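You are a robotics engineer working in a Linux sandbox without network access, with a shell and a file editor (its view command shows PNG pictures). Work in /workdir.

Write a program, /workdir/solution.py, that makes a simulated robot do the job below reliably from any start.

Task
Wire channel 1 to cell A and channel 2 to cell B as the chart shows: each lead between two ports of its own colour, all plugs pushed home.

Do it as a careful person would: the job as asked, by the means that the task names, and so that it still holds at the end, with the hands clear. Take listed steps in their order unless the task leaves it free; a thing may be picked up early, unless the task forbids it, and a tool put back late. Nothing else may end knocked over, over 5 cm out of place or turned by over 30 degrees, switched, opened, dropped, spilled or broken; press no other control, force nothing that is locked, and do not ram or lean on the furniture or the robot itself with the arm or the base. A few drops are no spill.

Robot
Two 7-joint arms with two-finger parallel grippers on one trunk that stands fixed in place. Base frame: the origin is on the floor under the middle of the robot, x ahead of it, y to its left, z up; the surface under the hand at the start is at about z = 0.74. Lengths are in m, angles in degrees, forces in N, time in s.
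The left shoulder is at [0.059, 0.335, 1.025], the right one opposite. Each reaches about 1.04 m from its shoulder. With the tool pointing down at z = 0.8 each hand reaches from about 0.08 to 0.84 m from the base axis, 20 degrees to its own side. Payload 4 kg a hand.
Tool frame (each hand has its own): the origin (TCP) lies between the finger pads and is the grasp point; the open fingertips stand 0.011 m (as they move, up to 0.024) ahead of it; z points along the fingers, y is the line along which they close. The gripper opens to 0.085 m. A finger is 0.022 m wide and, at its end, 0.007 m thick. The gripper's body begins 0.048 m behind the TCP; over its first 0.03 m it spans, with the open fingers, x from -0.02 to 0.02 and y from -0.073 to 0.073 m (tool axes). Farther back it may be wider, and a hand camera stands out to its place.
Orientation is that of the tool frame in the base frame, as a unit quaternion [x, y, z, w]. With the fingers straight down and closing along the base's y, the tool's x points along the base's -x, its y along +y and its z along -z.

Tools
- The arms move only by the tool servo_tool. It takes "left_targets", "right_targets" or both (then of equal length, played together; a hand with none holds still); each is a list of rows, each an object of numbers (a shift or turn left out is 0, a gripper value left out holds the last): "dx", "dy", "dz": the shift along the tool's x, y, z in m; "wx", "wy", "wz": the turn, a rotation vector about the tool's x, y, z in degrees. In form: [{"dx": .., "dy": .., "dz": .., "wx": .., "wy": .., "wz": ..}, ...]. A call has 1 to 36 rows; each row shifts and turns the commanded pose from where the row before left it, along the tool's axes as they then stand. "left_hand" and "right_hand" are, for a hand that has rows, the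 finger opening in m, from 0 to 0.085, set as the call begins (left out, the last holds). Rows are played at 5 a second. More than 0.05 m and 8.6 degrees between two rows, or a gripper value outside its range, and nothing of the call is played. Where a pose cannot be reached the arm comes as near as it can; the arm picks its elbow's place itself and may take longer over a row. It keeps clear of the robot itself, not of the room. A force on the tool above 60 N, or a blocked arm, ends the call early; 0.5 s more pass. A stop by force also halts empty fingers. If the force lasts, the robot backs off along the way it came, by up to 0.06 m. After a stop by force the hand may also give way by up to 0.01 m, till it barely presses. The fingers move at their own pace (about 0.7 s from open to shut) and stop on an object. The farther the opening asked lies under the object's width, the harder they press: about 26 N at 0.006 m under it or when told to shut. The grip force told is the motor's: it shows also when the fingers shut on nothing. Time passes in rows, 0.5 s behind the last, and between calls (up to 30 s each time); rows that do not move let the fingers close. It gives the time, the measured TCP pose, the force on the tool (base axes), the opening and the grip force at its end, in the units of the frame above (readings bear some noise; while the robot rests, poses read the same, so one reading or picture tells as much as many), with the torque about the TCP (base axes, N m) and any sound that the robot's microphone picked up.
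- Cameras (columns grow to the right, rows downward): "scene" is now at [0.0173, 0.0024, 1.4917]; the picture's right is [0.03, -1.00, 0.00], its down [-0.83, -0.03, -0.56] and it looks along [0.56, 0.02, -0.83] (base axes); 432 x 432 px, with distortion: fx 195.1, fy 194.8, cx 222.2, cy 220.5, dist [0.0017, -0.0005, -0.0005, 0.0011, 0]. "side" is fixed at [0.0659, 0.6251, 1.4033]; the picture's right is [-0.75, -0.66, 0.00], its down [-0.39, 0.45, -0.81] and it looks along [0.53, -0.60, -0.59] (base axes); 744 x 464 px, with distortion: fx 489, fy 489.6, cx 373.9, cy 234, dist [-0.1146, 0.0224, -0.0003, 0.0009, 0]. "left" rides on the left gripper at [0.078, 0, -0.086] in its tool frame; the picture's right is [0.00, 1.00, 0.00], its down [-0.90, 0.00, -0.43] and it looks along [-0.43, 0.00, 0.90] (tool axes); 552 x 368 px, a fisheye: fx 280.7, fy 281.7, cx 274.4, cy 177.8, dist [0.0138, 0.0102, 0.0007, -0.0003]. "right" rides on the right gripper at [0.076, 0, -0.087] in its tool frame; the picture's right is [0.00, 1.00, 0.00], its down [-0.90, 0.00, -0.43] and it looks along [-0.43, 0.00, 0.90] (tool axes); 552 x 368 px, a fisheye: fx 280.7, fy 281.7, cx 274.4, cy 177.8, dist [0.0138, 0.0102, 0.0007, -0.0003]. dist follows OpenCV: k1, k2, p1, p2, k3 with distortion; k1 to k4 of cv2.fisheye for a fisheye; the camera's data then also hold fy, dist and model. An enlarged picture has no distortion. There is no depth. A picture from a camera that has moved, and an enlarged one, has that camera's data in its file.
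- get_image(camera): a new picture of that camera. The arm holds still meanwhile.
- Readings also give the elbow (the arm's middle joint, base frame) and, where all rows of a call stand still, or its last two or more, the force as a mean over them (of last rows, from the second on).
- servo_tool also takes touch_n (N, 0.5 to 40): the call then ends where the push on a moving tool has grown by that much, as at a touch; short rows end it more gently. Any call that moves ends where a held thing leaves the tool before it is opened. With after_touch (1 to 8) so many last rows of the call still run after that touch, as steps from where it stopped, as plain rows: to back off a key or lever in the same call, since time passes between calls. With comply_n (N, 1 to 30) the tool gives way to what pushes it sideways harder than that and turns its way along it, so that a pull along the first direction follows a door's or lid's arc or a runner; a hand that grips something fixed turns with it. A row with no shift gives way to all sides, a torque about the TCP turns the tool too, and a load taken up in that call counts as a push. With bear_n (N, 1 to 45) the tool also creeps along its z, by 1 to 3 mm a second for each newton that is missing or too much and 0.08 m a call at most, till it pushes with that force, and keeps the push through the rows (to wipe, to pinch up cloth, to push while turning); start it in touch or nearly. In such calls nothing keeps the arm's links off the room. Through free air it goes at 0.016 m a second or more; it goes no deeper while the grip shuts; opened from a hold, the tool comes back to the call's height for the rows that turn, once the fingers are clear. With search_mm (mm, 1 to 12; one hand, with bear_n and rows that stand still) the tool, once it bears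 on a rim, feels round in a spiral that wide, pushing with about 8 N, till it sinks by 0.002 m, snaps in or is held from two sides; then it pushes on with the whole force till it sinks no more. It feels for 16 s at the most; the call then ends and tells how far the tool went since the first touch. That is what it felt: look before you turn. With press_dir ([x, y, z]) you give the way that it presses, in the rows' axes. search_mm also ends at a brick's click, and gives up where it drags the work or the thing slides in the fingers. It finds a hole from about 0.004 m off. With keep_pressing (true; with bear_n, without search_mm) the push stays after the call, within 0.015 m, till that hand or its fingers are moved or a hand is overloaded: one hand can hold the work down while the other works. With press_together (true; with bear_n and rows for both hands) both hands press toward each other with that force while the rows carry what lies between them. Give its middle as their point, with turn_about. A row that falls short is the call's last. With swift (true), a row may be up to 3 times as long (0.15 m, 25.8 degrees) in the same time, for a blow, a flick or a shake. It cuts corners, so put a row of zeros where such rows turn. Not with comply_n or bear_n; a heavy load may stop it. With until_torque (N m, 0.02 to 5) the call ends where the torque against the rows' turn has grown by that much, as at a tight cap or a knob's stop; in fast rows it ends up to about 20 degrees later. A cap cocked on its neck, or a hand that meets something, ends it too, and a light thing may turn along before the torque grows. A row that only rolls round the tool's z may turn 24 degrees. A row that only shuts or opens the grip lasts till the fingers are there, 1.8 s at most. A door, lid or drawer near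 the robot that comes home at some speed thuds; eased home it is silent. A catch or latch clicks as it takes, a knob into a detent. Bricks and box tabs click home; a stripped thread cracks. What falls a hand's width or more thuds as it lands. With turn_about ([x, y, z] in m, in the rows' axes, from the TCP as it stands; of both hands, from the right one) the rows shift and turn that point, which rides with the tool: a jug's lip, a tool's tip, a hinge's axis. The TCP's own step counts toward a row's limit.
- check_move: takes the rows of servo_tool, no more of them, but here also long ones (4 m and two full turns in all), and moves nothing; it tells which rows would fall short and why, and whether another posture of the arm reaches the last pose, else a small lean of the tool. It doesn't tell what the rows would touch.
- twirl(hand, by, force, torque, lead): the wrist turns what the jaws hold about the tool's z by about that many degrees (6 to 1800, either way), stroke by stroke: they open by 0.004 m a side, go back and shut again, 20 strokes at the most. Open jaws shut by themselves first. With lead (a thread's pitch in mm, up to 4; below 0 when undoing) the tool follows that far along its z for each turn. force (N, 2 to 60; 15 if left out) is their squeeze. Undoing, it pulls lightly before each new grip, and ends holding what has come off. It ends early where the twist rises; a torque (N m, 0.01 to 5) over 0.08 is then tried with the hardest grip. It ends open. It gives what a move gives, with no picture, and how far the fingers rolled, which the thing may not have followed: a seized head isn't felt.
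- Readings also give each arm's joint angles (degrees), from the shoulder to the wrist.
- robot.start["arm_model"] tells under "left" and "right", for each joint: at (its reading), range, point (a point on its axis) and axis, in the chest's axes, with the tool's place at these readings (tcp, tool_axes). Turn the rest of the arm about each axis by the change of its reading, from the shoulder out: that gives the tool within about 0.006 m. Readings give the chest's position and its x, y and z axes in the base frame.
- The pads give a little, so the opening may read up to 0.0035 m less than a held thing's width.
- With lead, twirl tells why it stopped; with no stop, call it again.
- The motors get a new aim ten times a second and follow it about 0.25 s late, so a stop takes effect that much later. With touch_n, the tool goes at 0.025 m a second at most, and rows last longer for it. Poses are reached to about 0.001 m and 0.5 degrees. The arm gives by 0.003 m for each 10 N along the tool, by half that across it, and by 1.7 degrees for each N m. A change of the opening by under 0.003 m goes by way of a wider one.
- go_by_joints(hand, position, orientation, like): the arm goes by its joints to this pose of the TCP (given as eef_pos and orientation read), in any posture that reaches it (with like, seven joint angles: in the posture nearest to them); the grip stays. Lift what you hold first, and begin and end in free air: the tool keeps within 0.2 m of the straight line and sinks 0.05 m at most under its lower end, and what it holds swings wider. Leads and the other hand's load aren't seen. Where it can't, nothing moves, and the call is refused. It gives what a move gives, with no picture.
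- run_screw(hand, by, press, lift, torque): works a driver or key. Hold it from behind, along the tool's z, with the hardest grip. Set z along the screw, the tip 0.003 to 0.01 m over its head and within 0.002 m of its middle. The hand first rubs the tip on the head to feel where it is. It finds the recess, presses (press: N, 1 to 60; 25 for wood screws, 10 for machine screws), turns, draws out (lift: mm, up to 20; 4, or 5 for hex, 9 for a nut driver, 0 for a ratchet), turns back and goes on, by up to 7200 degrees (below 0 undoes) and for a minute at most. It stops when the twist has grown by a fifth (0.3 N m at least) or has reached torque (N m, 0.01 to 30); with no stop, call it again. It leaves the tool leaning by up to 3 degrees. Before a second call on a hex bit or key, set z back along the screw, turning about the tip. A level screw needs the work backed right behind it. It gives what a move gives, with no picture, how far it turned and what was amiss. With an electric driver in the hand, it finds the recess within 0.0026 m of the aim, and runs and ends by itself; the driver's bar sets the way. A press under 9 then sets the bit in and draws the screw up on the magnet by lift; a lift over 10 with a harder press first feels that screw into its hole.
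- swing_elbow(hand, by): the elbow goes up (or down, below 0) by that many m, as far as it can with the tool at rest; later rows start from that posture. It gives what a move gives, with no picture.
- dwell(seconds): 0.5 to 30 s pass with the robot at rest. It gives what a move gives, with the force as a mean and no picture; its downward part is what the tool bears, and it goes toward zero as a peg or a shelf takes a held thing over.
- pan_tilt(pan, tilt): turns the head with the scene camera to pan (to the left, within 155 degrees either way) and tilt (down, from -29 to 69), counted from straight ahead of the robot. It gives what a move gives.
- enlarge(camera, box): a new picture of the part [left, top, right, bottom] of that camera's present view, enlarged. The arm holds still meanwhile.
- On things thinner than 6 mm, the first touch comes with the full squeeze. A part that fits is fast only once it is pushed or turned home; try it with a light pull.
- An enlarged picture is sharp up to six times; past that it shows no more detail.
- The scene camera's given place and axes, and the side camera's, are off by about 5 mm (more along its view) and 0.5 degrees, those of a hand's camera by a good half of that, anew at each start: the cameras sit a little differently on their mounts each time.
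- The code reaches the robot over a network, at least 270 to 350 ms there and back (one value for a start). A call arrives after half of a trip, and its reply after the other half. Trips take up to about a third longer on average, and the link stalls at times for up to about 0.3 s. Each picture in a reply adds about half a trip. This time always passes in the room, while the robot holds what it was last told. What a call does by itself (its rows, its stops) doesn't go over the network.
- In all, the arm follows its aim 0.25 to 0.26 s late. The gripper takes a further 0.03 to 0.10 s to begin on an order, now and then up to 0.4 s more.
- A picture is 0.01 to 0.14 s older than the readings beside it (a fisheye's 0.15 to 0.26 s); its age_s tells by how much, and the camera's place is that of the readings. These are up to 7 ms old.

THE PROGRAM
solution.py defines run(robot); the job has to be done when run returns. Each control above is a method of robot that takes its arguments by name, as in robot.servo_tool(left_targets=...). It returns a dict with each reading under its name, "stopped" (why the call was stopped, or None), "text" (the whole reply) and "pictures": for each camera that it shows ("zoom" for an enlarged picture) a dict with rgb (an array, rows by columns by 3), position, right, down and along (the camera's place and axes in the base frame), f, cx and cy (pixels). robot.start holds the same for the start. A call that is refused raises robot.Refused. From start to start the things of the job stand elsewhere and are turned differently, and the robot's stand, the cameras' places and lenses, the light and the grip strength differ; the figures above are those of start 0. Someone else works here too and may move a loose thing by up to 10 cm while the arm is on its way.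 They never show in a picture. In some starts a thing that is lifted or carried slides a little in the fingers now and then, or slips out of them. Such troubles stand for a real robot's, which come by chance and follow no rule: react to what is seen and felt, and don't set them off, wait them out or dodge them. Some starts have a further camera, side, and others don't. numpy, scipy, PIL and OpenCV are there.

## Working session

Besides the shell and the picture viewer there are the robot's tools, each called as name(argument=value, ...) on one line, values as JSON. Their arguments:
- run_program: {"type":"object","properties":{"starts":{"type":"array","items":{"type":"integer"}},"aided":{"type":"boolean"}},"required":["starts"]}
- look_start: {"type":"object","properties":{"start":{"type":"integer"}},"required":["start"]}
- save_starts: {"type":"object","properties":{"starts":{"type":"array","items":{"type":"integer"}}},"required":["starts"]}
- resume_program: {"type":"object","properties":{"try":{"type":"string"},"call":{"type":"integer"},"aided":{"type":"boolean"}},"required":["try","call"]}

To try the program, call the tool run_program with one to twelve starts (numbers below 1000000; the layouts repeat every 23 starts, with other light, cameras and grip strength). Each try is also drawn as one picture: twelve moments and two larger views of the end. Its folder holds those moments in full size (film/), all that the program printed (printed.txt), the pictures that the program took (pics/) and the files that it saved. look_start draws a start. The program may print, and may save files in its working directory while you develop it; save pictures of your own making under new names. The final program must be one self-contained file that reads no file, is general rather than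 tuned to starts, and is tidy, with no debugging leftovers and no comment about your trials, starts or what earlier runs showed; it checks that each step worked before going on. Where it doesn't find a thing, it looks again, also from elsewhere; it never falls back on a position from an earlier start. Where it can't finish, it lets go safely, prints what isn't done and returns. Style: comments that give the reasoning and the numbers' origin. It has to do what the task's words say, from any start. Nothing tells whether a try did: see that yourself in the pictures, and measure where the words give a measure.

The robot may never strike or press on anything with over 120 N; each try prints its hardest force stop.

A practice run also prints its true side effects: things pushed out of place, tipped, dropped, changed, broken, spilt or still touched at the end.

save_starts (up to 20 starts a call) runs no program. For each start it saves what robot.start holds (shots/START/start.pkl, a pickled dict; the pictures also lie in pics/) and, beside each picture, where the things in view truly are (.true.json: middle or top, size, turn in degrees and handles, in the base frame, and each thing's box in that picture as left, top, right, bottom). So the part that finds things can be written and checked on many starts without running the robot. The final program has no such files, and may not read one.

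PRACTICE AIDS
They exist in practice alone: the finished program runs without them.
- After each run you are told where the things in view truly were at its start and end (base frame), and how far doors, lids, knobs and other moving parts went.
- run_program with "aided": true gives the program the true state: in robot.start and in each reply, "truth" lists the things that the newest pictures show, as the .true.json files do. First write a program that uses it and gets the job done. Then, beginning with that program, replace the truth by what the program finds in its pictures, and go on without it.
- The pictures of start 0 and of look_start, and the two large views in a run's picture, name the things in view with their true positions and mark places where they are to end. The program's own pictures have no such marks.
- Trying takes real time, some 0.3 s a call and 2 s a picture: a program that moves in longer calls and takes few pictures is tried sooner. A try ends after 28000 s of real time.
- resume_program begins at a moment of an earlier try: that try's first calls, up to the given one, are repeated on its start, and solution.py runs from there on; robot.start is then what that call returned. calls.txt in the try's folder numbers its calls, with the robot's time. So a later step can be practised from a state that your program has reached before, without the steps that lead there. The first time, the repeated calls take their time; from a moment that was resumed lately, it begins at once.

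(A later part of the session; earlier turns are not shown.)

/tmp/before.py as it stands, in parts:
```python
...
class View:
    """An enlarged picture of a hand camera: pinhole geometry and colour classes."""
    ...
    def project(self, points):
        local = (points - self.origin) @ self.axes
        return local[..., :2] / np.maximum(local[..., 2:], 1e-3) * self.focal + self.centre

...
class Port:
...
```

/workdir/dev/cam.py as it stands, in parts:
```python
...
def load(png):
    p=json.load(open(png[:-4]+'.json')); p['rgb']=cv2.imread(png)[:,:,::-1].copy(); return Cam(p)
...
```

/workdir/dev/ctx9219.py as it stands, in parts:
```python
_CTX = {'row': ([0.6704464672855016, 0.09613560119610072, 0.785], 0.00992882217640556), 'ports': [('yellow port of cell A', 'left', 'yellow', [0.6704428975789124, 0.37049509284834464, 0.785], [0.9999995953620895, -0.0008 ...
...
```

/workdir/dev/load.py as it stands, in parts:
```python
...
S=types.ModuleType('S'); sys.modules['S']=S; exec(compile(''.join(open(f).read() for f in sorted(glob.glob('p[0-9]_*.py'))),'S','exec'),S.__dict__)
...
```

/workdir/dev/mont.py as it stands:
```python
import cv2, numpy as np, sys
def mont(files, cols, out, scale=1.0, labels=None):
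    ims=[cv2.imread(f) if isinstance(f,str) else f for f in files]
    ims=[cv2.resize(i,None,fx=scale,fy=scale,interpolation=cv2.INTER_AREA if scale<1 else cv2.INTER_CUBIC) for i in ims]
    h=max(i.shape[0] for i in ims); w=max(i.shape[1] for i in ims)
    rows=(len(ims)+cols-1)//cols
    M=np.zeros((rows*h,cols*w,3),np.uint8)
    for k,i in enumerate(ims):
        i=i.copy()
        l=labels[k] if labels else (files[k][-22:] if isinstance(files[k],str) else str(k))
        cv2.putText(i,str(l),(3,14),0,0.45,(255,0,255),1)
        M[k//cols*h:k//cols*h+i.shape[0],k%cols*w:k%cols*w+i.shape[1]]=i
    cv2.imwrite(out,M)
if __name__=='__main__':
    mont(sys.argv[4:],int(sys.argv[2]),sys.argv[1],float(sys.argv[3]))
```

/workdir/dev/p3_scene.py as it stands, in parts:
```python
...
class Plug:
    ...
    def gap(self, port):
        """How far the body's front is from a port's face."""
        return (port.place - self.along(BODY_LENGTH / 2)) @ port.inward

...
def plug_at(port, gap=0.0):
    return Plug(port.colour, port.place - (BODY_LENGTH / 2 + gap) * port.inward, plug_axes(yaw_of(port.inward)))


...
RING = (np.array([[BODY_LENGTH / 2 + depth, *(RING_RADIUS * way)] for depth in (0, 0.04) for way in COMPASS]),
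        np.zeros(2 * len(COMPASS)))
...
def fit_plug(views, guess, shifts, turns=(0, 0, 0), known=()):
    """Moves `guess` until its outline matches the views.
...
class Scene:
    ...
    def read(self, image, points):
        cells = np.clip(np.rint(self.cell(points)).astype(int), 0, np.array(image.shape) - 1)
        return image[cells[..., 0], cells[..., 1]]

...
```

```bash
cd /workdir/dev && cat p6_plan.py; cat ctx9219.py exp1.py; cat rec.py
```

```text
# ------------------------------------------------------------------------------------ planning

def mate_of(port, ports):
    """The port that the chart joins to this one."""
    return next(other for other in ports
                if other is not port and (other.hand, other.colour) == (port.hand, port.colour))


class Lead:
    """A lead that is not yet finished: its two plugs and the ports where they belong."""

    def __init__(self, plugs, ports):
        self.plugs, self.ports = plugs, ports
        self.loose = [(plug, port) for plug, port in zip(plugs, ports) if not plug.port]
        self.points = np.concatenate([part for plug in plugs
                                      for part in (balls_of(plug)[:, :3], plug.cable[:HALF_CABLE])])
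        # Finished, it is an arch of the cable's length that sags to the bench within 14 cm.
        t = np.linspace(0, 1, 70)[:, None]
        start, end = (plug_at(port).along(-TAIL_BEHIND) for port in ports)
        for reach in np.arange(0.05, 0.25, 0.005):
            out = 3 * t * (1 - t) * reach
            arch = start + (end - start) * t ** 2 * (3 - 2 * t) - out * ports[0].inward
            arch -= np.interp(out, (0, 0.045, 0.10, 0.14), (0, 0.009, 0.029, 0.042)) * UP
            if np.linalg.norm(np.diff(arch, axis=0), axis=1).sum() > CABLE_LENGTH:
                break
        # Its place is foreseen to about 8 mm.
        self.arch = cable_balls(arch, 0.008)

    def lies_on(self, other):
        """From 0 to 1. Leads may be woven; what counts most is who is on top close to its plugs."""
        apart = self.points[:, None] - other.points
        # Where two cables cross, some of their points are less than a step apart as seen from above.
        above = (np.linalg.norm(apart[..., :2], axis=2) < 0.0045) & (apart[..., 2] > 0.001)
        crossings = self.points[np.nonzero(above)[0]]
        nearest = min(np.linalg.norm(crossings - plug.place, axis=1).min(initial=1.0) for plug in self.plugs)
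        return min(len(crossings) / 3, 1) * np.interp(nearest, (0.08, 0.18), (1, 0.4))

    def hooking_cost(self, plug, port):
        """Lifted out of this lead's arch and taken to the other side, a plug would hook both leads taut."""
        ahead, left, _ = ((self.arch[:, :3] - plug.place) @ plug_at(port).axes).T
        return 10 * (port.hand != self.ports[0].hand and left.min() < 0 < left.max() and ahead.min() < 0)

    def harm_to(self, plug, port, scene):
        """How much harder another plug is to bring to its port once this lead is finished."""
        return (Surroundings(scene, plug, [self]).hindrance(plug) - Surroundings(scene, plug).hindrance(plug)
                + self.hooking_cost(plug, port))


def open_leads(scene, ports):
    leads, left = [], lambda thing: scene.row.left(thing.place)
    for colour in COLOURS:
        plugs = [plug for plug in scene.coloured(colour) if plug.partner]
        free = [port for port in ports if port.colour == colour and all(plug.port is not port for plug in scene.plugs)]
        leads += [Lead((plug, plug.partner), (plug.port, mate_of(plug.port, ports))) for plug in plugs
                  if plug.port and not plug.partner.port and mate_of(plug.port, ports) in free]
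        # Loose leads keep their order from left to right, and so do the two plugs of each.
        loose = [(plug, plug.partner) for plug in plugs
                 if not plug.port and not plug.partner.port and left(plug) > left(plug.partner)]
        pairs = [pair for pair in zip(free, free[1:]) if pair[0].hand == pair[1].hand]
        count = min(len(loose), len(pairs))
        matches = [list(zip(*match)) for match in itertools.product(itertools.permutations(loose, count),
                                                                    itertools.combinations(pairs, count))]
        leads += [Lead(*lead) for lead in min(matches, key=lambda match: sum(
            (sum(map(left, ends)) - sum(map(left, pair))) ** 2 for ends, pair in match))]
    return leads


def best_order(scene, leads):
    """A lead that is lifted drags along what lies on it, and a finished one covers the bench.

    So upper leads go first, then those that cover few loose plugs; a begun lead is finished first.
    """
    def harm(first, later):
        # Covered plugs count little, as they can be moved away beforehand.
        covering = sum(np.clip(first.harm_to(plug, port, scene), 0, 12) / 3 for plug, port in later.loose)
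        spans = [sorted(scene.row.left(np.array([plug.place, port.place]))) for plug, port in first.loose]
        sweeping = sum(low < scene.row.left(plug.place) < high for low, high in spans for plug, _ in later.loose) / 2
        return 16 * later.lies_on(first) + 8 * (len(later.loose) < len(first.loose)) + covering + sweeping

    harms = {pair: harm(*pair) for pair in itertools.permutations(leads, 2)}
    return min(itertools.permutations(leads),
               key=lambda order: sum(harms[pair] for pair in itertools.combinations(order, 2)))


def shift_tasks(scene, plug, port, finished, tried, cost):
    """Ways to move a plug to where it is easy to grasp, also once some other leads are finished."""
    around, later = Surroundings(scene, plug), Surroundings(scene, plug, finished)
    later.soft = np.concatenate([later.soft, around.soft])
    grasps = [cable_grasp(plug, around, tried, tilt) for tilt in (0, 8) if not plug.port]
    if plug.misfit < DOUBTFUL:
        grasps += [body_grasp(plug, around, tried, tilt) for tilt in TILTS]
        if abs(wrap(plug.yaw - scene.row.yaw)) > 60:
            grasps.append(body_grasp(plug, around, tried, 0, turn=180))
    spots = [(grasp, *best_spot(grasp, later, plug.partner, port)) for grasp in grasps]
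    return [Task(cost + grasp.cost + spot_cost, grasp, spot=spot) for grasp, spot_cost, spot in spots if spot]


def insert_tasks(scene, plug, port, tried, cost):
    around = Surroundings(scene, plug)
    grasps = [body_grasp(plug, around, tried, tilt) for tilt in TILTS if plug.misfit < DOUBTFUL]
    return [Task(cost + grasp.cost, grasp, port, back=way_back(grasp, around)) for grasp in grasps]


def first_end_cost(scene, plug, port, other_port):
    """What speaks against beginning a lead with this plug."""
    left, partner = scene.row.left, plug.partner
    # Carried past its partner, the plug makes a loop in the cable; far from it, it drags it along.
    looping = (left(port.place) - left(partner.place)) * np.sign(left(port.place) - left(other_port.place)) < 0.02
    stretch = np.linalg.norm(plug_at(port).along(-TAIL_BEHIND) - partner.along(-TAIL_BEHIND)) - 0.7 * CABLE_LENGTH
    # The cable pushes a partner that lies before the port on, to where the seated plug covers it.
    covering = scene.row.before(partner.place) < 0.11 and abs(left(port.place) - left(partner.place)) < 0.035
    return 7 * looping + max(stretch, 0) / 0.012 + 8 * covering + np.linalg.norm(port.place - plug.place) / 0.15


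def lead_tasks(scene, lead, others, tried):
    """What could be done next for one lead."""
    # Both ends have to be taken, so beginning with the easier one saves nothing.
    left_over = {plug: Surroundings(scene, plug.partner, gone=plug).hindrance(plug.partner) for plug, _ in lead.loose}
    left_over = {plug: cost - min(left_over.values()) for plug, cost in left_over.items()}
    tasks = []
    for plug, port in lead.loose:
        cost = 0 if plug.partner.port else first_end_cost(scene, plug, port, lead.ports[port is lead.ports[0]])
        tasks += insert_tasks(scene, plug, port, tried, cost + left_over[plug])
    direct = min([task.cost for task in tasks] + [30])
    for plug, port in lead.loose:
        tasks += shift_tasks(scene, plug, port, [], tried, SHIFT_COST + left_over[plug])
    # Plugs that this lead would bury are moved out of its way first.
    for other in others:
        finished = [each for each in [lead, *others] if each is not other]
        for plug, port in other.loose:
            if (harm := lead.harm_to(plug, port, scene)) > 6:
                tasks += shift_tasks(scene, plug, port, finished, tried, direct - harm)
    return tasks


def miswired(scene, ports):
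    """Seated plugs whose lead does not go, or cannot go, to the port that the chart asks for."""
    holder = {plug.port: plug for plug in scene.plugs}
    return [plug for plug in scene.seated() if plug.partner
            and (holder.get(mate_of(plug.port, ports), plug.partner) is not plug.partner
                 or plug.partner.port not in (None, mate_of(plug.port, ports)))]


def ranked_tasks(scene, ports, record):
    """Everything that could be done next, the best first."""
    def ranked(tasks):
        return sorted(tasks, key=lambda task: task.cost)

    # What is wrong at a port is put right before more leads cover it.
    for plug in sorted(record.to_pull(scene, ports), key=lambda plug: abs(scene.row.left(plug.place))):
        yield from ranked(shift_tasks(scene, plug, plug.port, [], record.tried, 0))
    for plug in record.to_push(scene):
        yield from ranked(insert_tasks(scene, plug, plug.port, [], 0))
    order, tasks = best_order(scene, open_leads(scene, ports)), []
    for rank, lead in enumerate(order):
        # A lead that is very hard to get at gives way to the next one.
        tasks = ranked(tasks + [replace(task, cost=task.cost + 25 * rank) for task in lead_tasks(
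            scene, lead, [other for other in order if other is not lead], record.tried)])
        while tasks and tasks[0].cost < 25 * (rank + 1):
            yield tasks.pop(0)
    yield from tasks
    for plug in record.to_press_home(scene):
        yield from ranked(insert_tasks(scene, plug, plug.port, [], 0))


def choose(hands, row, tasks):
    """The first task that a hand can reach, with that hand. A port's own hand has measured it."""
    for task in itertools.islice(tasks, 60):
        on_left = row.left((task.port or task.grasp.plug).place) > 0
        for hand in hands if on_left else hands[::-1]:
            if hand.can_reach(task):
                return hand, task
        print("  unreachable", round(task.grasp.plug.yaw), round(task.cost))  #DEBUG
    return None, None


# ------------------------------------------------------------------------------------- the job

# Twelve plugs take twelve rounds; the rest is for clearing the way and for second tries.
MOST_ROUNDS = 80
SECOND_LOOKS = ((0.05, 0.05), (-0.03, -0.06), (0.07, -0.04), (-0.02, 0.08))


class Record:
    """What has been tried, and what is known of the ports beyond what a survey shows.

    A plug counts as home only if it was heard to snap in: a cable pinched behind it holds it out
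    by just 2 mm, and the survey sees its gap to 1 mm as a rule but at worst to 3.
    """

    def __init__(self):
        self.tried, self.joined = [], {}
        self.snapped, self.tugged = set(), set()
        self.pushes, self.pulls = Counter(), Counter()

    def saw(self, scene, ports):
        for plug in scene.seated():
            if plug.gap(plug.port) > 0.005:
                self.snapped.discard(plug.port)
            if plug.partner and plug.partner.port is mate_of(plug.port, ports):
                self.joined[plug.port] = plug.partner.port

    def begin(self, task):
        self.tried.append(task.grasp.path[0])
        seated_in = task.grasp.plug.port
        if seated_in and task.port:
            self.pushes[seated_in] += 1
            self.tugged.discard(seated_in)
        elif seated_in:
            self.pulls[seated_in] += 1
        elif task.port:
            self.snapped.discard(task.port)
            self.pushes[task.port] = 0
            self.joined.pop(self.joined.pop(task.port, None), None)

    def heard_snap(self, port):
        self.tried.pop()
        self.snapped.add(port)
        self.tugged.discard(port)

    def to_push(self, scene):
        return [plug for plug in scene.seated() if plug.port not in self.snapped and not self.pushes[plug.port]]

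    def to_pull(self, scene, ports):
        blocked = [plug for plug in scene.seated() if plug.port not in self.snapped and self.pushes[plug.port]]
        return [plug for plug in blocked + miswired(scene, ports) if self.pulls[plug.port] < 4]

    def to_press_home(self, scene):
        """Plugs that seem to stand out; after a tug on the cables the least sign of it will do."""
        return [plug for plug in scene.seated() if self.pushes[plug.port] < 2
                and plug.gap(plug.port) > (0.0008 if plug.port in self.tugged else 0.003)]

    def faults(self, scene, ports):
        filled = [plug.port for plug in scene.seated()]
        return ([f"the {port.name} is empty" for port in ports if port not in filled]
                + [f"the plug in the {port.name} is not home" for port in filled if port not in self.snapped]
                + [f"the lead in the {plug.port.name} goes elsewhere" for plug in miswired(scene, ports)])


def wire(rig, hands, row, ports):
    """Works until a survey shows the wiring complete; gives what is still amiss."""
    record, idle = Record(), 0
    for count in itertools.count():
        scene = survey(rig, row, ports, record.joined, SECOND_LOOKS[count % len(SECOND_LOOKS)])
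        record.saw(scene, ports)
        hand, task = choose(hands, row, ranked_tasks(scene, ports, record))
        idle = 0 if task else idle + 1
        faults = record.faults(scene, ports)
        if count == MOST_ROUNDS or idle > len(SECOND_LOOKS) or not (task or faults):
            print("gaps", [round(float(plug.gap(plug.port)) * 1000, 1) for plug in scene.seated()])  #DEBUG
            return faults
        if not task:
            continue
        describe(task, hand, row)  #DEBUG
        record.begin(task)
        try:
            if hand.perform(task):
                record.heard_snap(task.port)
        except Setback as setback:
            print(f"Trying again, as {setback}.")
        hand.let_go()
        if hand.snagged:
            record.tugged |= {port for port in ports if abs(row.left(port.place) - row.left(hand.pose()[0])) < 0.22}


def run(robot):
    rig = Rig(robot)
    hands = []
    try:
        row, ports = find_ports(rig)
        hands = [Hand(rig, name, row) for name in HANDS]
        amiss = wire(rig, hands, row, ports)
    except (GiveUp, robot.Refused) as trouble:
        amiss = [f"the wiring was broken off: {trouble}"]
        for hand in hands:
            if hand.pose()[0][2] < TABLE_Z + 0.15:
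                hand.let_go()
    print("Not done: " + "; ".join(amiss) if amiss else "All twelve plugs are home.")

_CTX = {'row': ([0.6704464672855016, 0.09613560119610072, 0.785], 0.00992882217640556), 'ports': [('yellow port of cell A', 'left', 'yellow', [0.6704428975789124, 0.37049509284834464, 0.785], [0.9999995953620895, -0.0008995974973941855, 0.0]), ('red port of cell A', 'left', 'red', [0.6704051144840218, 0.3284951098431369, 0.785], [0.9999995953620895, -0.0008995974973941855, 0.0]), ('green port of cell A', 'left', 'green', [0.6703673313891313, 0.28649512683792916, 0.785], [0.9999995953620895, -0.0008995974973941855, 0.0]), ('red port of channel 1', 'left', 'red', [0.6702536406593383, 0.21347342802201522, 0.785], [0.9999995953620895, -0.0008995974973941855, 0.0]), ('green port of channel 1', 'left', 'green', [0.6702158575644478, 0.17147344501680745, 0.785], [0.9999995953620895, -0.0008995974973941855, 0.0]), ('yellow port of channel 1', 'left', 'yellow', [0.6701780744695572, 0.12947346201159968, 0.785], [0.9999995953620895, -0.0008995974973941855, 0.0]), ('red port of channel 2', 'right', 'red', [0.6706269255723493, 0.06271740552277147, 0.785], [0.9999999908211252, -0.00013549077284886172, 0.0]), ('green port of channel 2', 'right', 'green', [0.6706212349598896, 0.020717405908284213, 0.785], [0.9999999908211252, -0.00013549077284886172, 0.0]), ('yellow port of channel 2', 'right', 'yellow', [0.6706155443474299, -0.02128259370620305, 0.785], [0.9999999908211252, -0.00013549077284886172, 0.0]), ('green port of cell B', 'right', 'green', [0.6705493527461073, -0.09414355636933837, 0.785], [0.9999999908211252, -0.00013549077284886172, 0.0]), ('yellow port of cell B', 'right', 'yellow', [0.6705436621336476, -0.13614355598382563, 0.785], [0.9999999908211252, -0.00013549077284886172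, 0.0]), ('red port of cell B', 'right', 'red', [0.6705379715211879, -0.1781435555983129, 0.785], [0.9999999908211252, -0.00013549077284886172, 0.0])], 'mount': {'left': [0.0019756272563788424, 0.002751228459182479, -0.0016975264951798353, 0.001536996845595423, -0.00016900890055754177, -0.0019404358702385196], 'right': [0.004187961337971906, 0.004342579374514692, 0.0019950280173794766, -0.001216699292195313, -0.002081961233213227, 0.004931380238581607]}, 'white': {'left': [196.0, 193.0, 180.0], 'right': [187.0, 183.0, 170.0]}}


def find_ports(rig):
    rig.mount = {h: np.array(v) for h, v in _CTX["mount"].items()}
    rig.white = {h: np.float32(v) for h, v in _CTX["white"].items()}
    return Row(np.array(_CTX["row"][0]), _CTX["row"][1]), [Port(n, h, c, np.array(p), np.array(i)) for n, h, c, p, i in _CTX["ports"]]

def run(robot):
    import pickle
    rig = Rig(robot); row, ports = find_ports(rig); out = []
    for index, port in enumerate(ports):
        other = HANDS[port.hand == "left"]
        rig.move({port.hand: [camera_pose(row.at(0.055, row.left(port.place), PORT_Z + 0.26), tool_axes(row.yaw, 0))], other: [row.rest_pose(other)]}, rest=2, grip=WIDE_OPEN)
        p = robot.enlarge(camera=port.hand, box=[219, 40, 329, 150])["pictures"]["zoom"]
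        out.append((index, dict(p)))
        if "truth" in rig.reading and index in (3, 8): print([(t["name"][0], t["centre"], t.get("yaw"), t.get("corners")) for t in rig.reading["truth"] if "lead" in t["name"]])
    pickle.dump(out, open("close.pkl", "wb"))


_plain_run = run
_BGR = {'red': (40, 40, 220), 'green': (60, 160, 30), 'yellow': (30, 190, 230)}


def _draw(sc, k=1.25):
    im = np.full(sc.maps['red'].shape + (3,), 235, np.uint8)
    H = np.zeros(im.shape[:2])
    for c in sc.maps:
        m = (sc.maps[c] > 0) & (sc.heights[c] >= H); H[m] = sc.heights[c][m]
        im[m] = np.clip(np.array(_BGR[c]) * (1 - np.clip((sc.heights[c][m, None] - 0.745) / 0.09, 0, 0.6)), 0, 255)
    im = cv2.resize(im, None, fx=k, fy=k, interpolation=cv2.INTER_NEAREST)
    px = lambda p: ((sc.cell(p)[..., ::-1] + 0.5) * k).astype(np.int32)
    for p in sc.plugs:
        q = p.place + np.array([[.015, .006, 0], [.033, 0, 0], [.015, -.006, 0], [-.015, -.006, 0], [-.015, .006, 0]]) @ p.axes.T
        cv2.polylines(im, [px(q)], True, (255, 0, 0) if p.port is None else (255, 0, 255), 1)
        if p.cable is not None:
            for u in px(p.cable[:HALF_CABLE:2]): cv2.circle(im, tuple(map(int, u)), 1, (0, 0, 0), -1)
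    return im[:330, 80:-80]


def describe(task, hand, row):
    grasp = task.grasp; plug = grasp.plug
    print("T", task.port.name.replace(" port of", "").replace("channel ", "ch") if task.port else plug.colour + " shift", ("PUSH" if task.port else "PULL") * bool(plug.port), hand.name, "from %.0f %.0f z%.0f yaw %.0f p%.0f" % (row.before(plug.place) * 1000, row.left(plug.place) * 1000, (plug.place[2] - TABLE_Z) * 1000, plug.yaw, plug.pitch),
          "to %.0f %.0f yaw %.0f" % (row.before(task.spot.place) * 1000, row.left(task.spot.place) * 1000, task.spot.yaw) if task.spot else "", "cost %.0f/%.0f" % (task.cost, grasp.cost),
          "tilt", round(np.degrees(np.arccos(min(1, -grasp.axes[2, 2])))), "open", round(grasp.opening * 1000), "entry", (plug.axes.T @ (grasp.path[0] - plug.place) * 1000).round()[:2], "back", round(task.back * 1000), "stalk", round(grasp.stalk * 1000))


def run(robot):
    import pickle, time, builtins
    log, scenes, notes = [], [], []

    class Rec:
        start = robot.start
        Refused = robot.Refused

        def __getattr__(self, name):
            def call(**kw):
                t0 = (time.process_time(), time.time())
                out = getattr(robot, name)(**kw)
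                small = dict(out)
                if "pictures" in small:
                    small["pictures"] = {c: {k: (cv2.imencode(".png", np.asarray(v))[1] if k == "rgb" else v) for k, v in p.items()} for c, p in out["pictures"].items()}
                log.append((name, kw, small, t0))
                return out
            return call

    init = Scene.__init__

    def recorded(self, *args):
        init(self, *args)
        cv2.imwrite("scene%02d.png" % len(scenes), _draw(self))
        globals()["print"]("S%d call %d plugs %d sure %d seated %d paired %d" % (len(scenes), len(log), len(self.plugs), sum(p.misfit < DOUBTFUL for p in self.plugs), sum(p.port is not None for p in self.plugs), sum(p.partner is not None for p in self.plugs)))
        open('notes.txt', 'w').write('\n'.join(notes) + '\n')
        scenes.append((len(log), len(self.views), [p.name for p in args[2]]))
    Scene.__init__ = recorded
    globals()["print"] = lambda *a: notes.append(" ".join(map(str, a)).replace("Trying again, as", "  !"))
    try:
        _plain_run(Rec())
    finally:
        Scene.__init__ = init
        pickle.dump(({k: v for k, v in robot.start.items() if k != "pictures"}, log), open("log.pkl", "wb"))
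        pickle.dump(scenes, open("scenes.pkl", "wb"))
        open("notes.txt", "w").write("\n".join(notes) + "\n")
        builtins.print(notes[-1][:150], sum(n.startswith("T") for n in notes), "tasks", sum("!" in n for n in notes), "setbacks")
```

resume_program(try="016_start9219", call=444, aided=true)

```text
start 9219: the program ran to its end; ended at 1052 s after 24 calls; force stops 3, the hardest at 69 N; side effects: none; picture: runs/017_start9219/film.png
truly, at the start (base frame, m): red patch lead middle [0.438, 0.082, 0.743]; red banana plug middle [0.559, 0.059, 0.746], turned -107.0 degrees; red banana plug middle [0.516, 0.017, 0.746], turned -109.0 degrees; green patch lead middle [0.457, 0.344, 0.743]; green banana plug middle [0.563, 0.384, 0.746], turned -80.0 degrees; green banana plug middle [0.57, 0.343, 0.746], turned -80.0 degrees; yellow patch lead middle [0.525, -0.03, 0.743]; yellow banana plug middle [0.636, -0.013, 0.746], turned -92.0 degrees; yellow banana plug middle [0.635, -0.055, 0.746], turned -92.0 degrees; red patch lead middle [0.452, 0.179, 0.744]; red banana plug middle [0.542, 0.251, 0.746], turned -60.0 degrees; red banana plug middle [0.556, 0.212, 0.746], turned -62.0 degrees; green patch lead middle [0.483, -0.217, 0.743]; green banana plug middle [0.575, -0.151, 0.746], turned -65.0 degrees; green banana plug middle [0.592, -0.189, 0.746], turned -65.0 degrees; yellow patch lead middle [0.441, 0.117, 0.744]
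truly, at the end (base frame, m): red patch lead middle [0.439, 0.077, 0.743]; red banana plug middle [0.559, 0.059, 0.746], turned -108.0 degrees; red banana plug middle [0.523, 0.012, 0.746], turned -110.0 degrees; green patch lead middle [0.61, 0.209, 0.771]; green banana plug middle [0.657, 0.285, 0.785], turned -90.0 degrees; green banana plug middle [0.573, 0.238, 0.748], turned 12.0 degrees; yellow patch lead middle [0.525, -0.03, 0.743]; yellow banana plug middle [0.636, -0.013, 0.746], turned -92.0 degrees; yellow banana plug middle [0.635, -0.055, 0.746], turned -92.0 degrees; red patch lead middle [0.381, 0.146, 0.743]; red banana plug middle [0.471, 0.21, 0.746], turned -65.0 degrees; red banana plug middle [0.489, 0.181, 0.746], turned -64.0 degrees; green patch lead middle [0.483, -0.217, 0.743]; green banana plug middle [0.575, -0.151, 0.746], turned -65.0 degrees; green banana plug middle [0.592, -0.189, 0.746], turned -65.0 degrees; yellow patch lead middle [0.431, 0.116, 0.744]
[('r', [0.439, 0.077, 0.743], None, [[0.37, 0.091, 0.746], [0.498, 0.021, 0.746], [0.533, 0.067, 0.746], [0.384, 0.122, 0.743]]), ('g', [0.61, 0.209, 0.771], None, [[0.623, 0.283, 0.788], [0.603, 0.165, 0.742], [0.642, 0.159, 0.761], [0.63, 0.285, 0.785]]), ('y', [0.525, -0.03, 0.743], None, [[0.459, -0.046, 0.742], [0.608, -0.054, 0.746], [0.61, -0.012, 0.746], [0.458, -0.01, 0.742]]), ('r', [0.381, 0.146, 0.743], None, [[0.312, 0.126, 0.743], [0.327, 0.1, 0.746], [0.465, 0.169, 0.746], [0.447, 0.198, 0.746]]), ('g', [0.483, -0.217, 0.743], None, [[0.415, -0.237, 0.742], [0.43, -0.263, 0.742], [0.568, -0.2, 0.746], [0.551, -0.162, 0.746]]), ('y', [0.431, 0.116, 0.744], None, [[0.362, 0.118, 0.743], [0.371, 0.084, 0.742], [0.523, 0.107, 0.746], [0.503, 0.159, 0.746]])]
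[('r', [0.439, 0.077, 0.743], None, [[0.37, 0.091, 0.746], [0.498, 0.021, 0.746], [0.533, 0.067, 0.746], [0.384, 0.122, 0.743]]), ('g', [0.61, 0.209, 0.771], None, [[0.623, 0.283, 0.788], [0.603, 0.165, 0.742], [0.642, 0.159, 0.761], [0.63, 0.285, 0.785]]), ('y', [0.525, -0.03, 0.743], None, [[0.459, -0.046, 0.742], [0.608, -0.054, 0.746], [0.61, -0.012, 0.746], [0.458, -0.01, 0.742]]), ('r', [0.381, 0.146, 0.743], None, [[0.312, 0.126, 0.743], [0.327, 0.1, 0.746], [0.465, 0.169, 0.746], [0.447, 0.198, 0.746]]), ('g', [0.483, -0.217, 0.743], None, [[0.415, -0.237, 0.742], [0.43, -0.263, 0.742], [0.568, -0.2, 0.746], [0.551, -0.162, 0.746]]), ('y', [0.431, 0.116, 0.744], None, [[0.362, 0.118, 0.743], [0.371, 0.084, 0.742], [0.523, 0.107, 0.746], [0.503, 0.159, 0.746]])]
```

```bash
cd /workdir/dev && cp final_a.py.txt ../solution.py && ls ../runs/017_start9219 && cat load.py picrun.py t28.py && python3 - <<'E'
import pickle, numpy as np, cv2
o=pickle.load(open('../runs/017_start9219/close.pkl','rb'))
ims=[cv2.resize(np.asarray(p['rgb'])[:,:,::-1],(330,330),interpolation=cv2.INTER_AREA) for i,p in o]
print(np.asarray(o[0][1]['rgb']).shape,o[0][1]['f'])
cv2.imwrite('m.png',np.vstack([np.hstack(ims[i:i+4]) for i in (0,4,8)]))
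E
```

```text
calls.txt
close.pkl
film
film.png
pics
printed.txt
solution.py
from replay import *
import types
from mont import mont
np.set_printoptions(linewidth=200,suppress=True)
S=types.ModuleType('S'); sys.modules['S']=S; exec(compile(''.join(open(f).read() for f in sorted(glob.glob('p[0-9]_*.py'))),'S','exec'),S.__dict__)
import os
def context(d):
    """row, ports, rig (mounts, whites) of a recorded run, using the present code"""
    f=d+'/ctx.pkl'; r=Replay(d); rig=S.Rig(r)
    if not os.path.exists(f):
        row,ports=S.find_ports(rig); pickle.dump(((row.middle,row.yaw),[tuple(vars(p).values()) for p in ports],rig.mount,rig.white),open(f,'wb'))
    row,ports,rig.mount,rig.white=pickle.load(open(f,'rb'))
    return r,rig,S.Row(*row),[S.Port(*p) for p in ports]
def view_at(r,rig,i):
    h=r.log[i][1]['camera']; return S.View(r.out(i)['pictures']['zoom'],rig.white[h],rig.mount[h])
def scene_args(d,k,ctx=None):
    r,rig,row,ports=ctx or context(d)
    i,n,names=pickle.load(open(d+'/scenes.pkl','rb'))[k]
    idx=[j for j in range(i) if r.log[j][0]=='enlarge'][-n:]
    return row,[view_at(r,rig,j) for j in idx],ports,{}
"""context of a run of the final file, from its saved pictures"""
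from load import *
import json
class Pics:
    Refused=RuntimeError
    def __init__(s,d):
        s.files=sorted(glob.glob(d+'/pics/*_zoom.png'),key=lambda f:int(f.split('/')[-1].split('_')[0])); s.i=0
        s.start={h+k:v for h in ('left','right') for k,v in (('_eef_pos',[.5,0,1.]),('_orientation',[0,1.,0,0]))}; s.start['stopped']=None
    def pic(s,i):
        p=json.load(open(s.files[i][:-3]+'json')); p['rgb']=cv2.imread(s.files[i])[...,::-1].copy(); return p
    def servo_tool(s,**k): return s.start
    def enlarge(s,**k):
        s.i+=1; return {'pictures':{'zoom':s.pic(s.i-1)}}
def picctx(d):
    r=Pics(d); rig=S.Rig(r); row,ports=S.find_ports(rig)
    wide=[i for i in range(r.i,len(r.files)) if json.load(open(r.files[i][:-3]+'json'))['f']<500]
    surveys=[wide[k:k+6] for k in range(0,len(wide),6)]
    def views(k): return [S.View(r.pic(i),rig.white[h],rig.mount[h]) for i,h in zip(surveys[k],S.HANDS*3)]
    return row,ports,views,len(surveys)
if __name__=='__main__':
    for d in sys.argv[1:]:
        row,ports,views,n=picctx(d)
        sc=S.Scene(row,views(-1),ports,{})
        g={p.port:p.gap(p.port)*1000 for p in sc.seated()}
        print(d[-9:],n,'surveys, seated',len(g),'left yellow',[round(float(g.get(p,99)),1) for p in ports if p.hand=='left' and p.colour=='yellow'],'others %.1f..%.1f'%(min(g.values()),max(g.values())),'miswired',len(S.miswired(sc,ports)),flush=True)
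from picrun import *
d=sys.argv[1]; ims=[];lab=[]
row,ports,views,n=picctx(d); print(n)
for k in range(int(sys.argv[2]),min(n,int(sys.argv[3]))):
    sc=S.Scene(row,views(k),ports,{})
    ims.append(draw(S,sc,0.8)[:200,70:-70]); lab.append('%d'%k)
    g={p.port:p.gap(p.port)*1000 for p in sc.seated()}
    print(k,len(sc.plugs),' '.join('%4.1f'%g[p] if p in g else '   -' for p in ports),flush=True)
mont(ims,4,sys.argv[4],1,lab)
(552, 552, 3) 1260.3
```

View /workdir/dev/m.png

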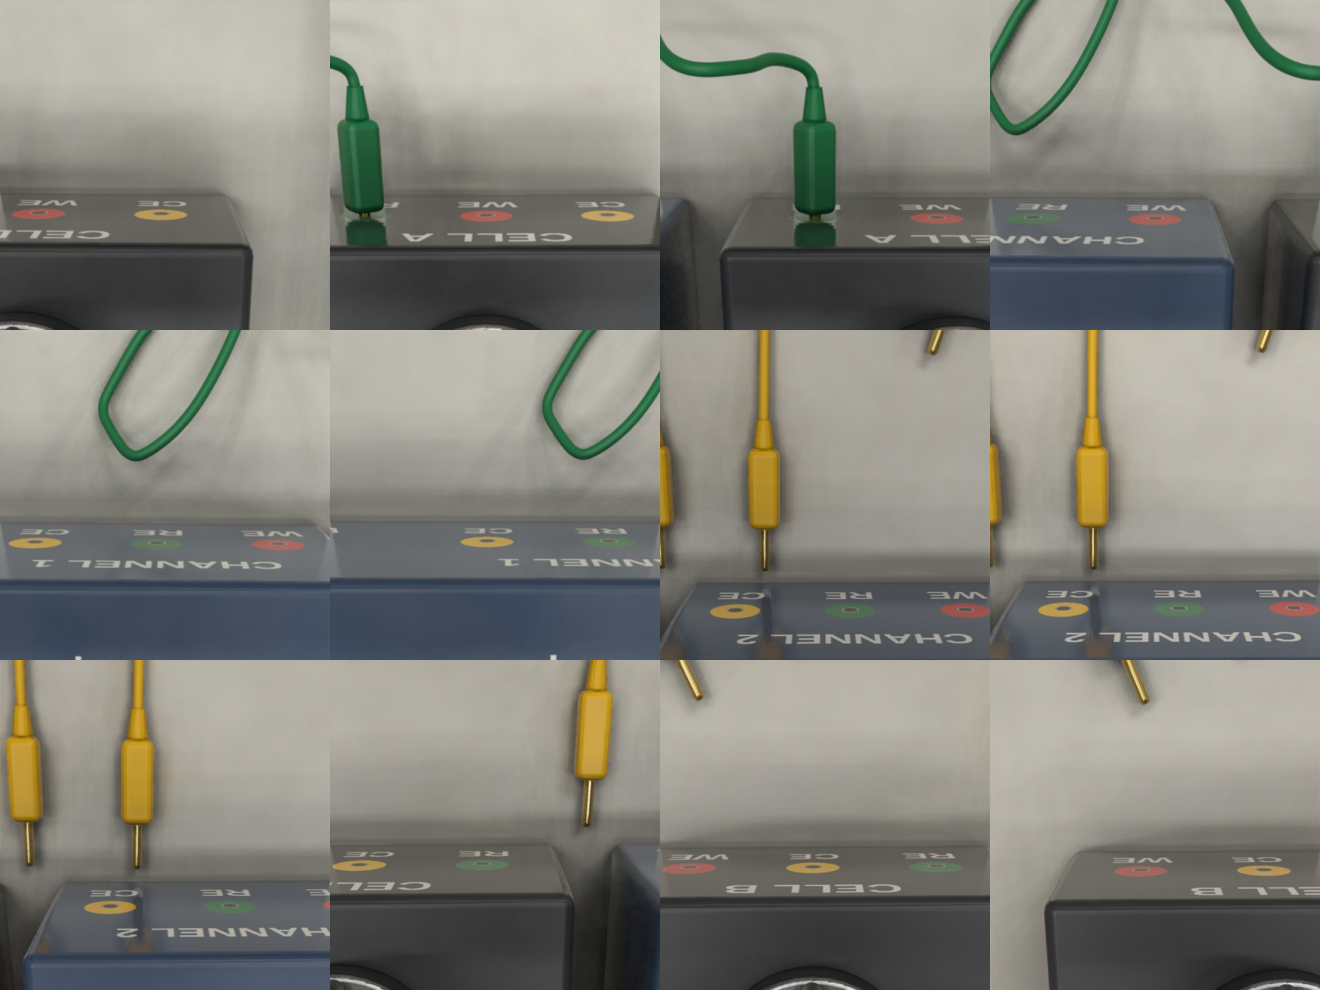

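```bash
cd /workdir/dev && export OMP_NUM_THREADS=1 OPENBLAS_NUM_THREADS=1 && cat > t29.py <<'E'
from load import *
exec(open('ctx9219.py').read().split('def find_ports')[0])
o=pickle.load(open('../runs/017_start9219/close.pkl','rb'))
ports=[S.Port(n,h,c,np.array(p),np.array(i)) for n,h,c,p,i in _CTX['ports']]
port=ports[2]
for k in (2,1):
    v=S.View(o[k][1],np.float32(_CTX['white']['left']),np.array(_CTX['mount']['left']))
    home=S.plug_at(port)
    for g in (0,0.002,0.004):
        p=S.fit_plug([v],S.plug_at(port,g),[0.004*port.inward,0.002*home.axes[:,1]],known=[(home,[S.RING])])
        print(k,g,p.gap(port)*1000,p.misfit,(p.place-home.place)*1000)
im=np.asarray(o[2][1]['rgb'])[:,:,::-1].copy()
v=S.View(o[2][1],np.float32(_CTX['white']['left']),np.array(_CTX['mount']['left']))
im=cv2.resize(im,None,fx=3,fy=3,interpolation=cv2.INTER_CUBIC)
for q in S.RING[0][:12]:
    u=v.project(home.place+home.axes@q); cv2.circle(im,tuple(np.int32((u+.5)*3)),2,(0,0,255),-1)
u=v.project(port.place); cv2.circle(im,tuple(np.int32((u+.5)*3)),2,(255,0,0),-1)
cv2.imwrite('m.png',im[350:1300,450:1150])
E
python3 t29.py
```

```text
2 0 1.592601544571543 0.1364271963441377 [-1.59266753 -0.07263713  0.        ]
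2 0.002 1.624849409346936 0.12821083606487776 [-1.6247429   0.11913197  0.        ]
2 0.004 1.733862731420771 0.16964813638018278 [-1.7337605   0.11442431  0.        ]
1 0 1.4890438803907364 0.05474590771521785 [-1.48911204 -0.07510068  0.        ]
1 0.002 1.4880159303153702 0.07798387708848657 [-1.4881106  -0.10456738  0.        ]
1 0.004 1.5946116282574823 0.11971457426381837 [-1.59472291 -0.12298211  0.        ]
```

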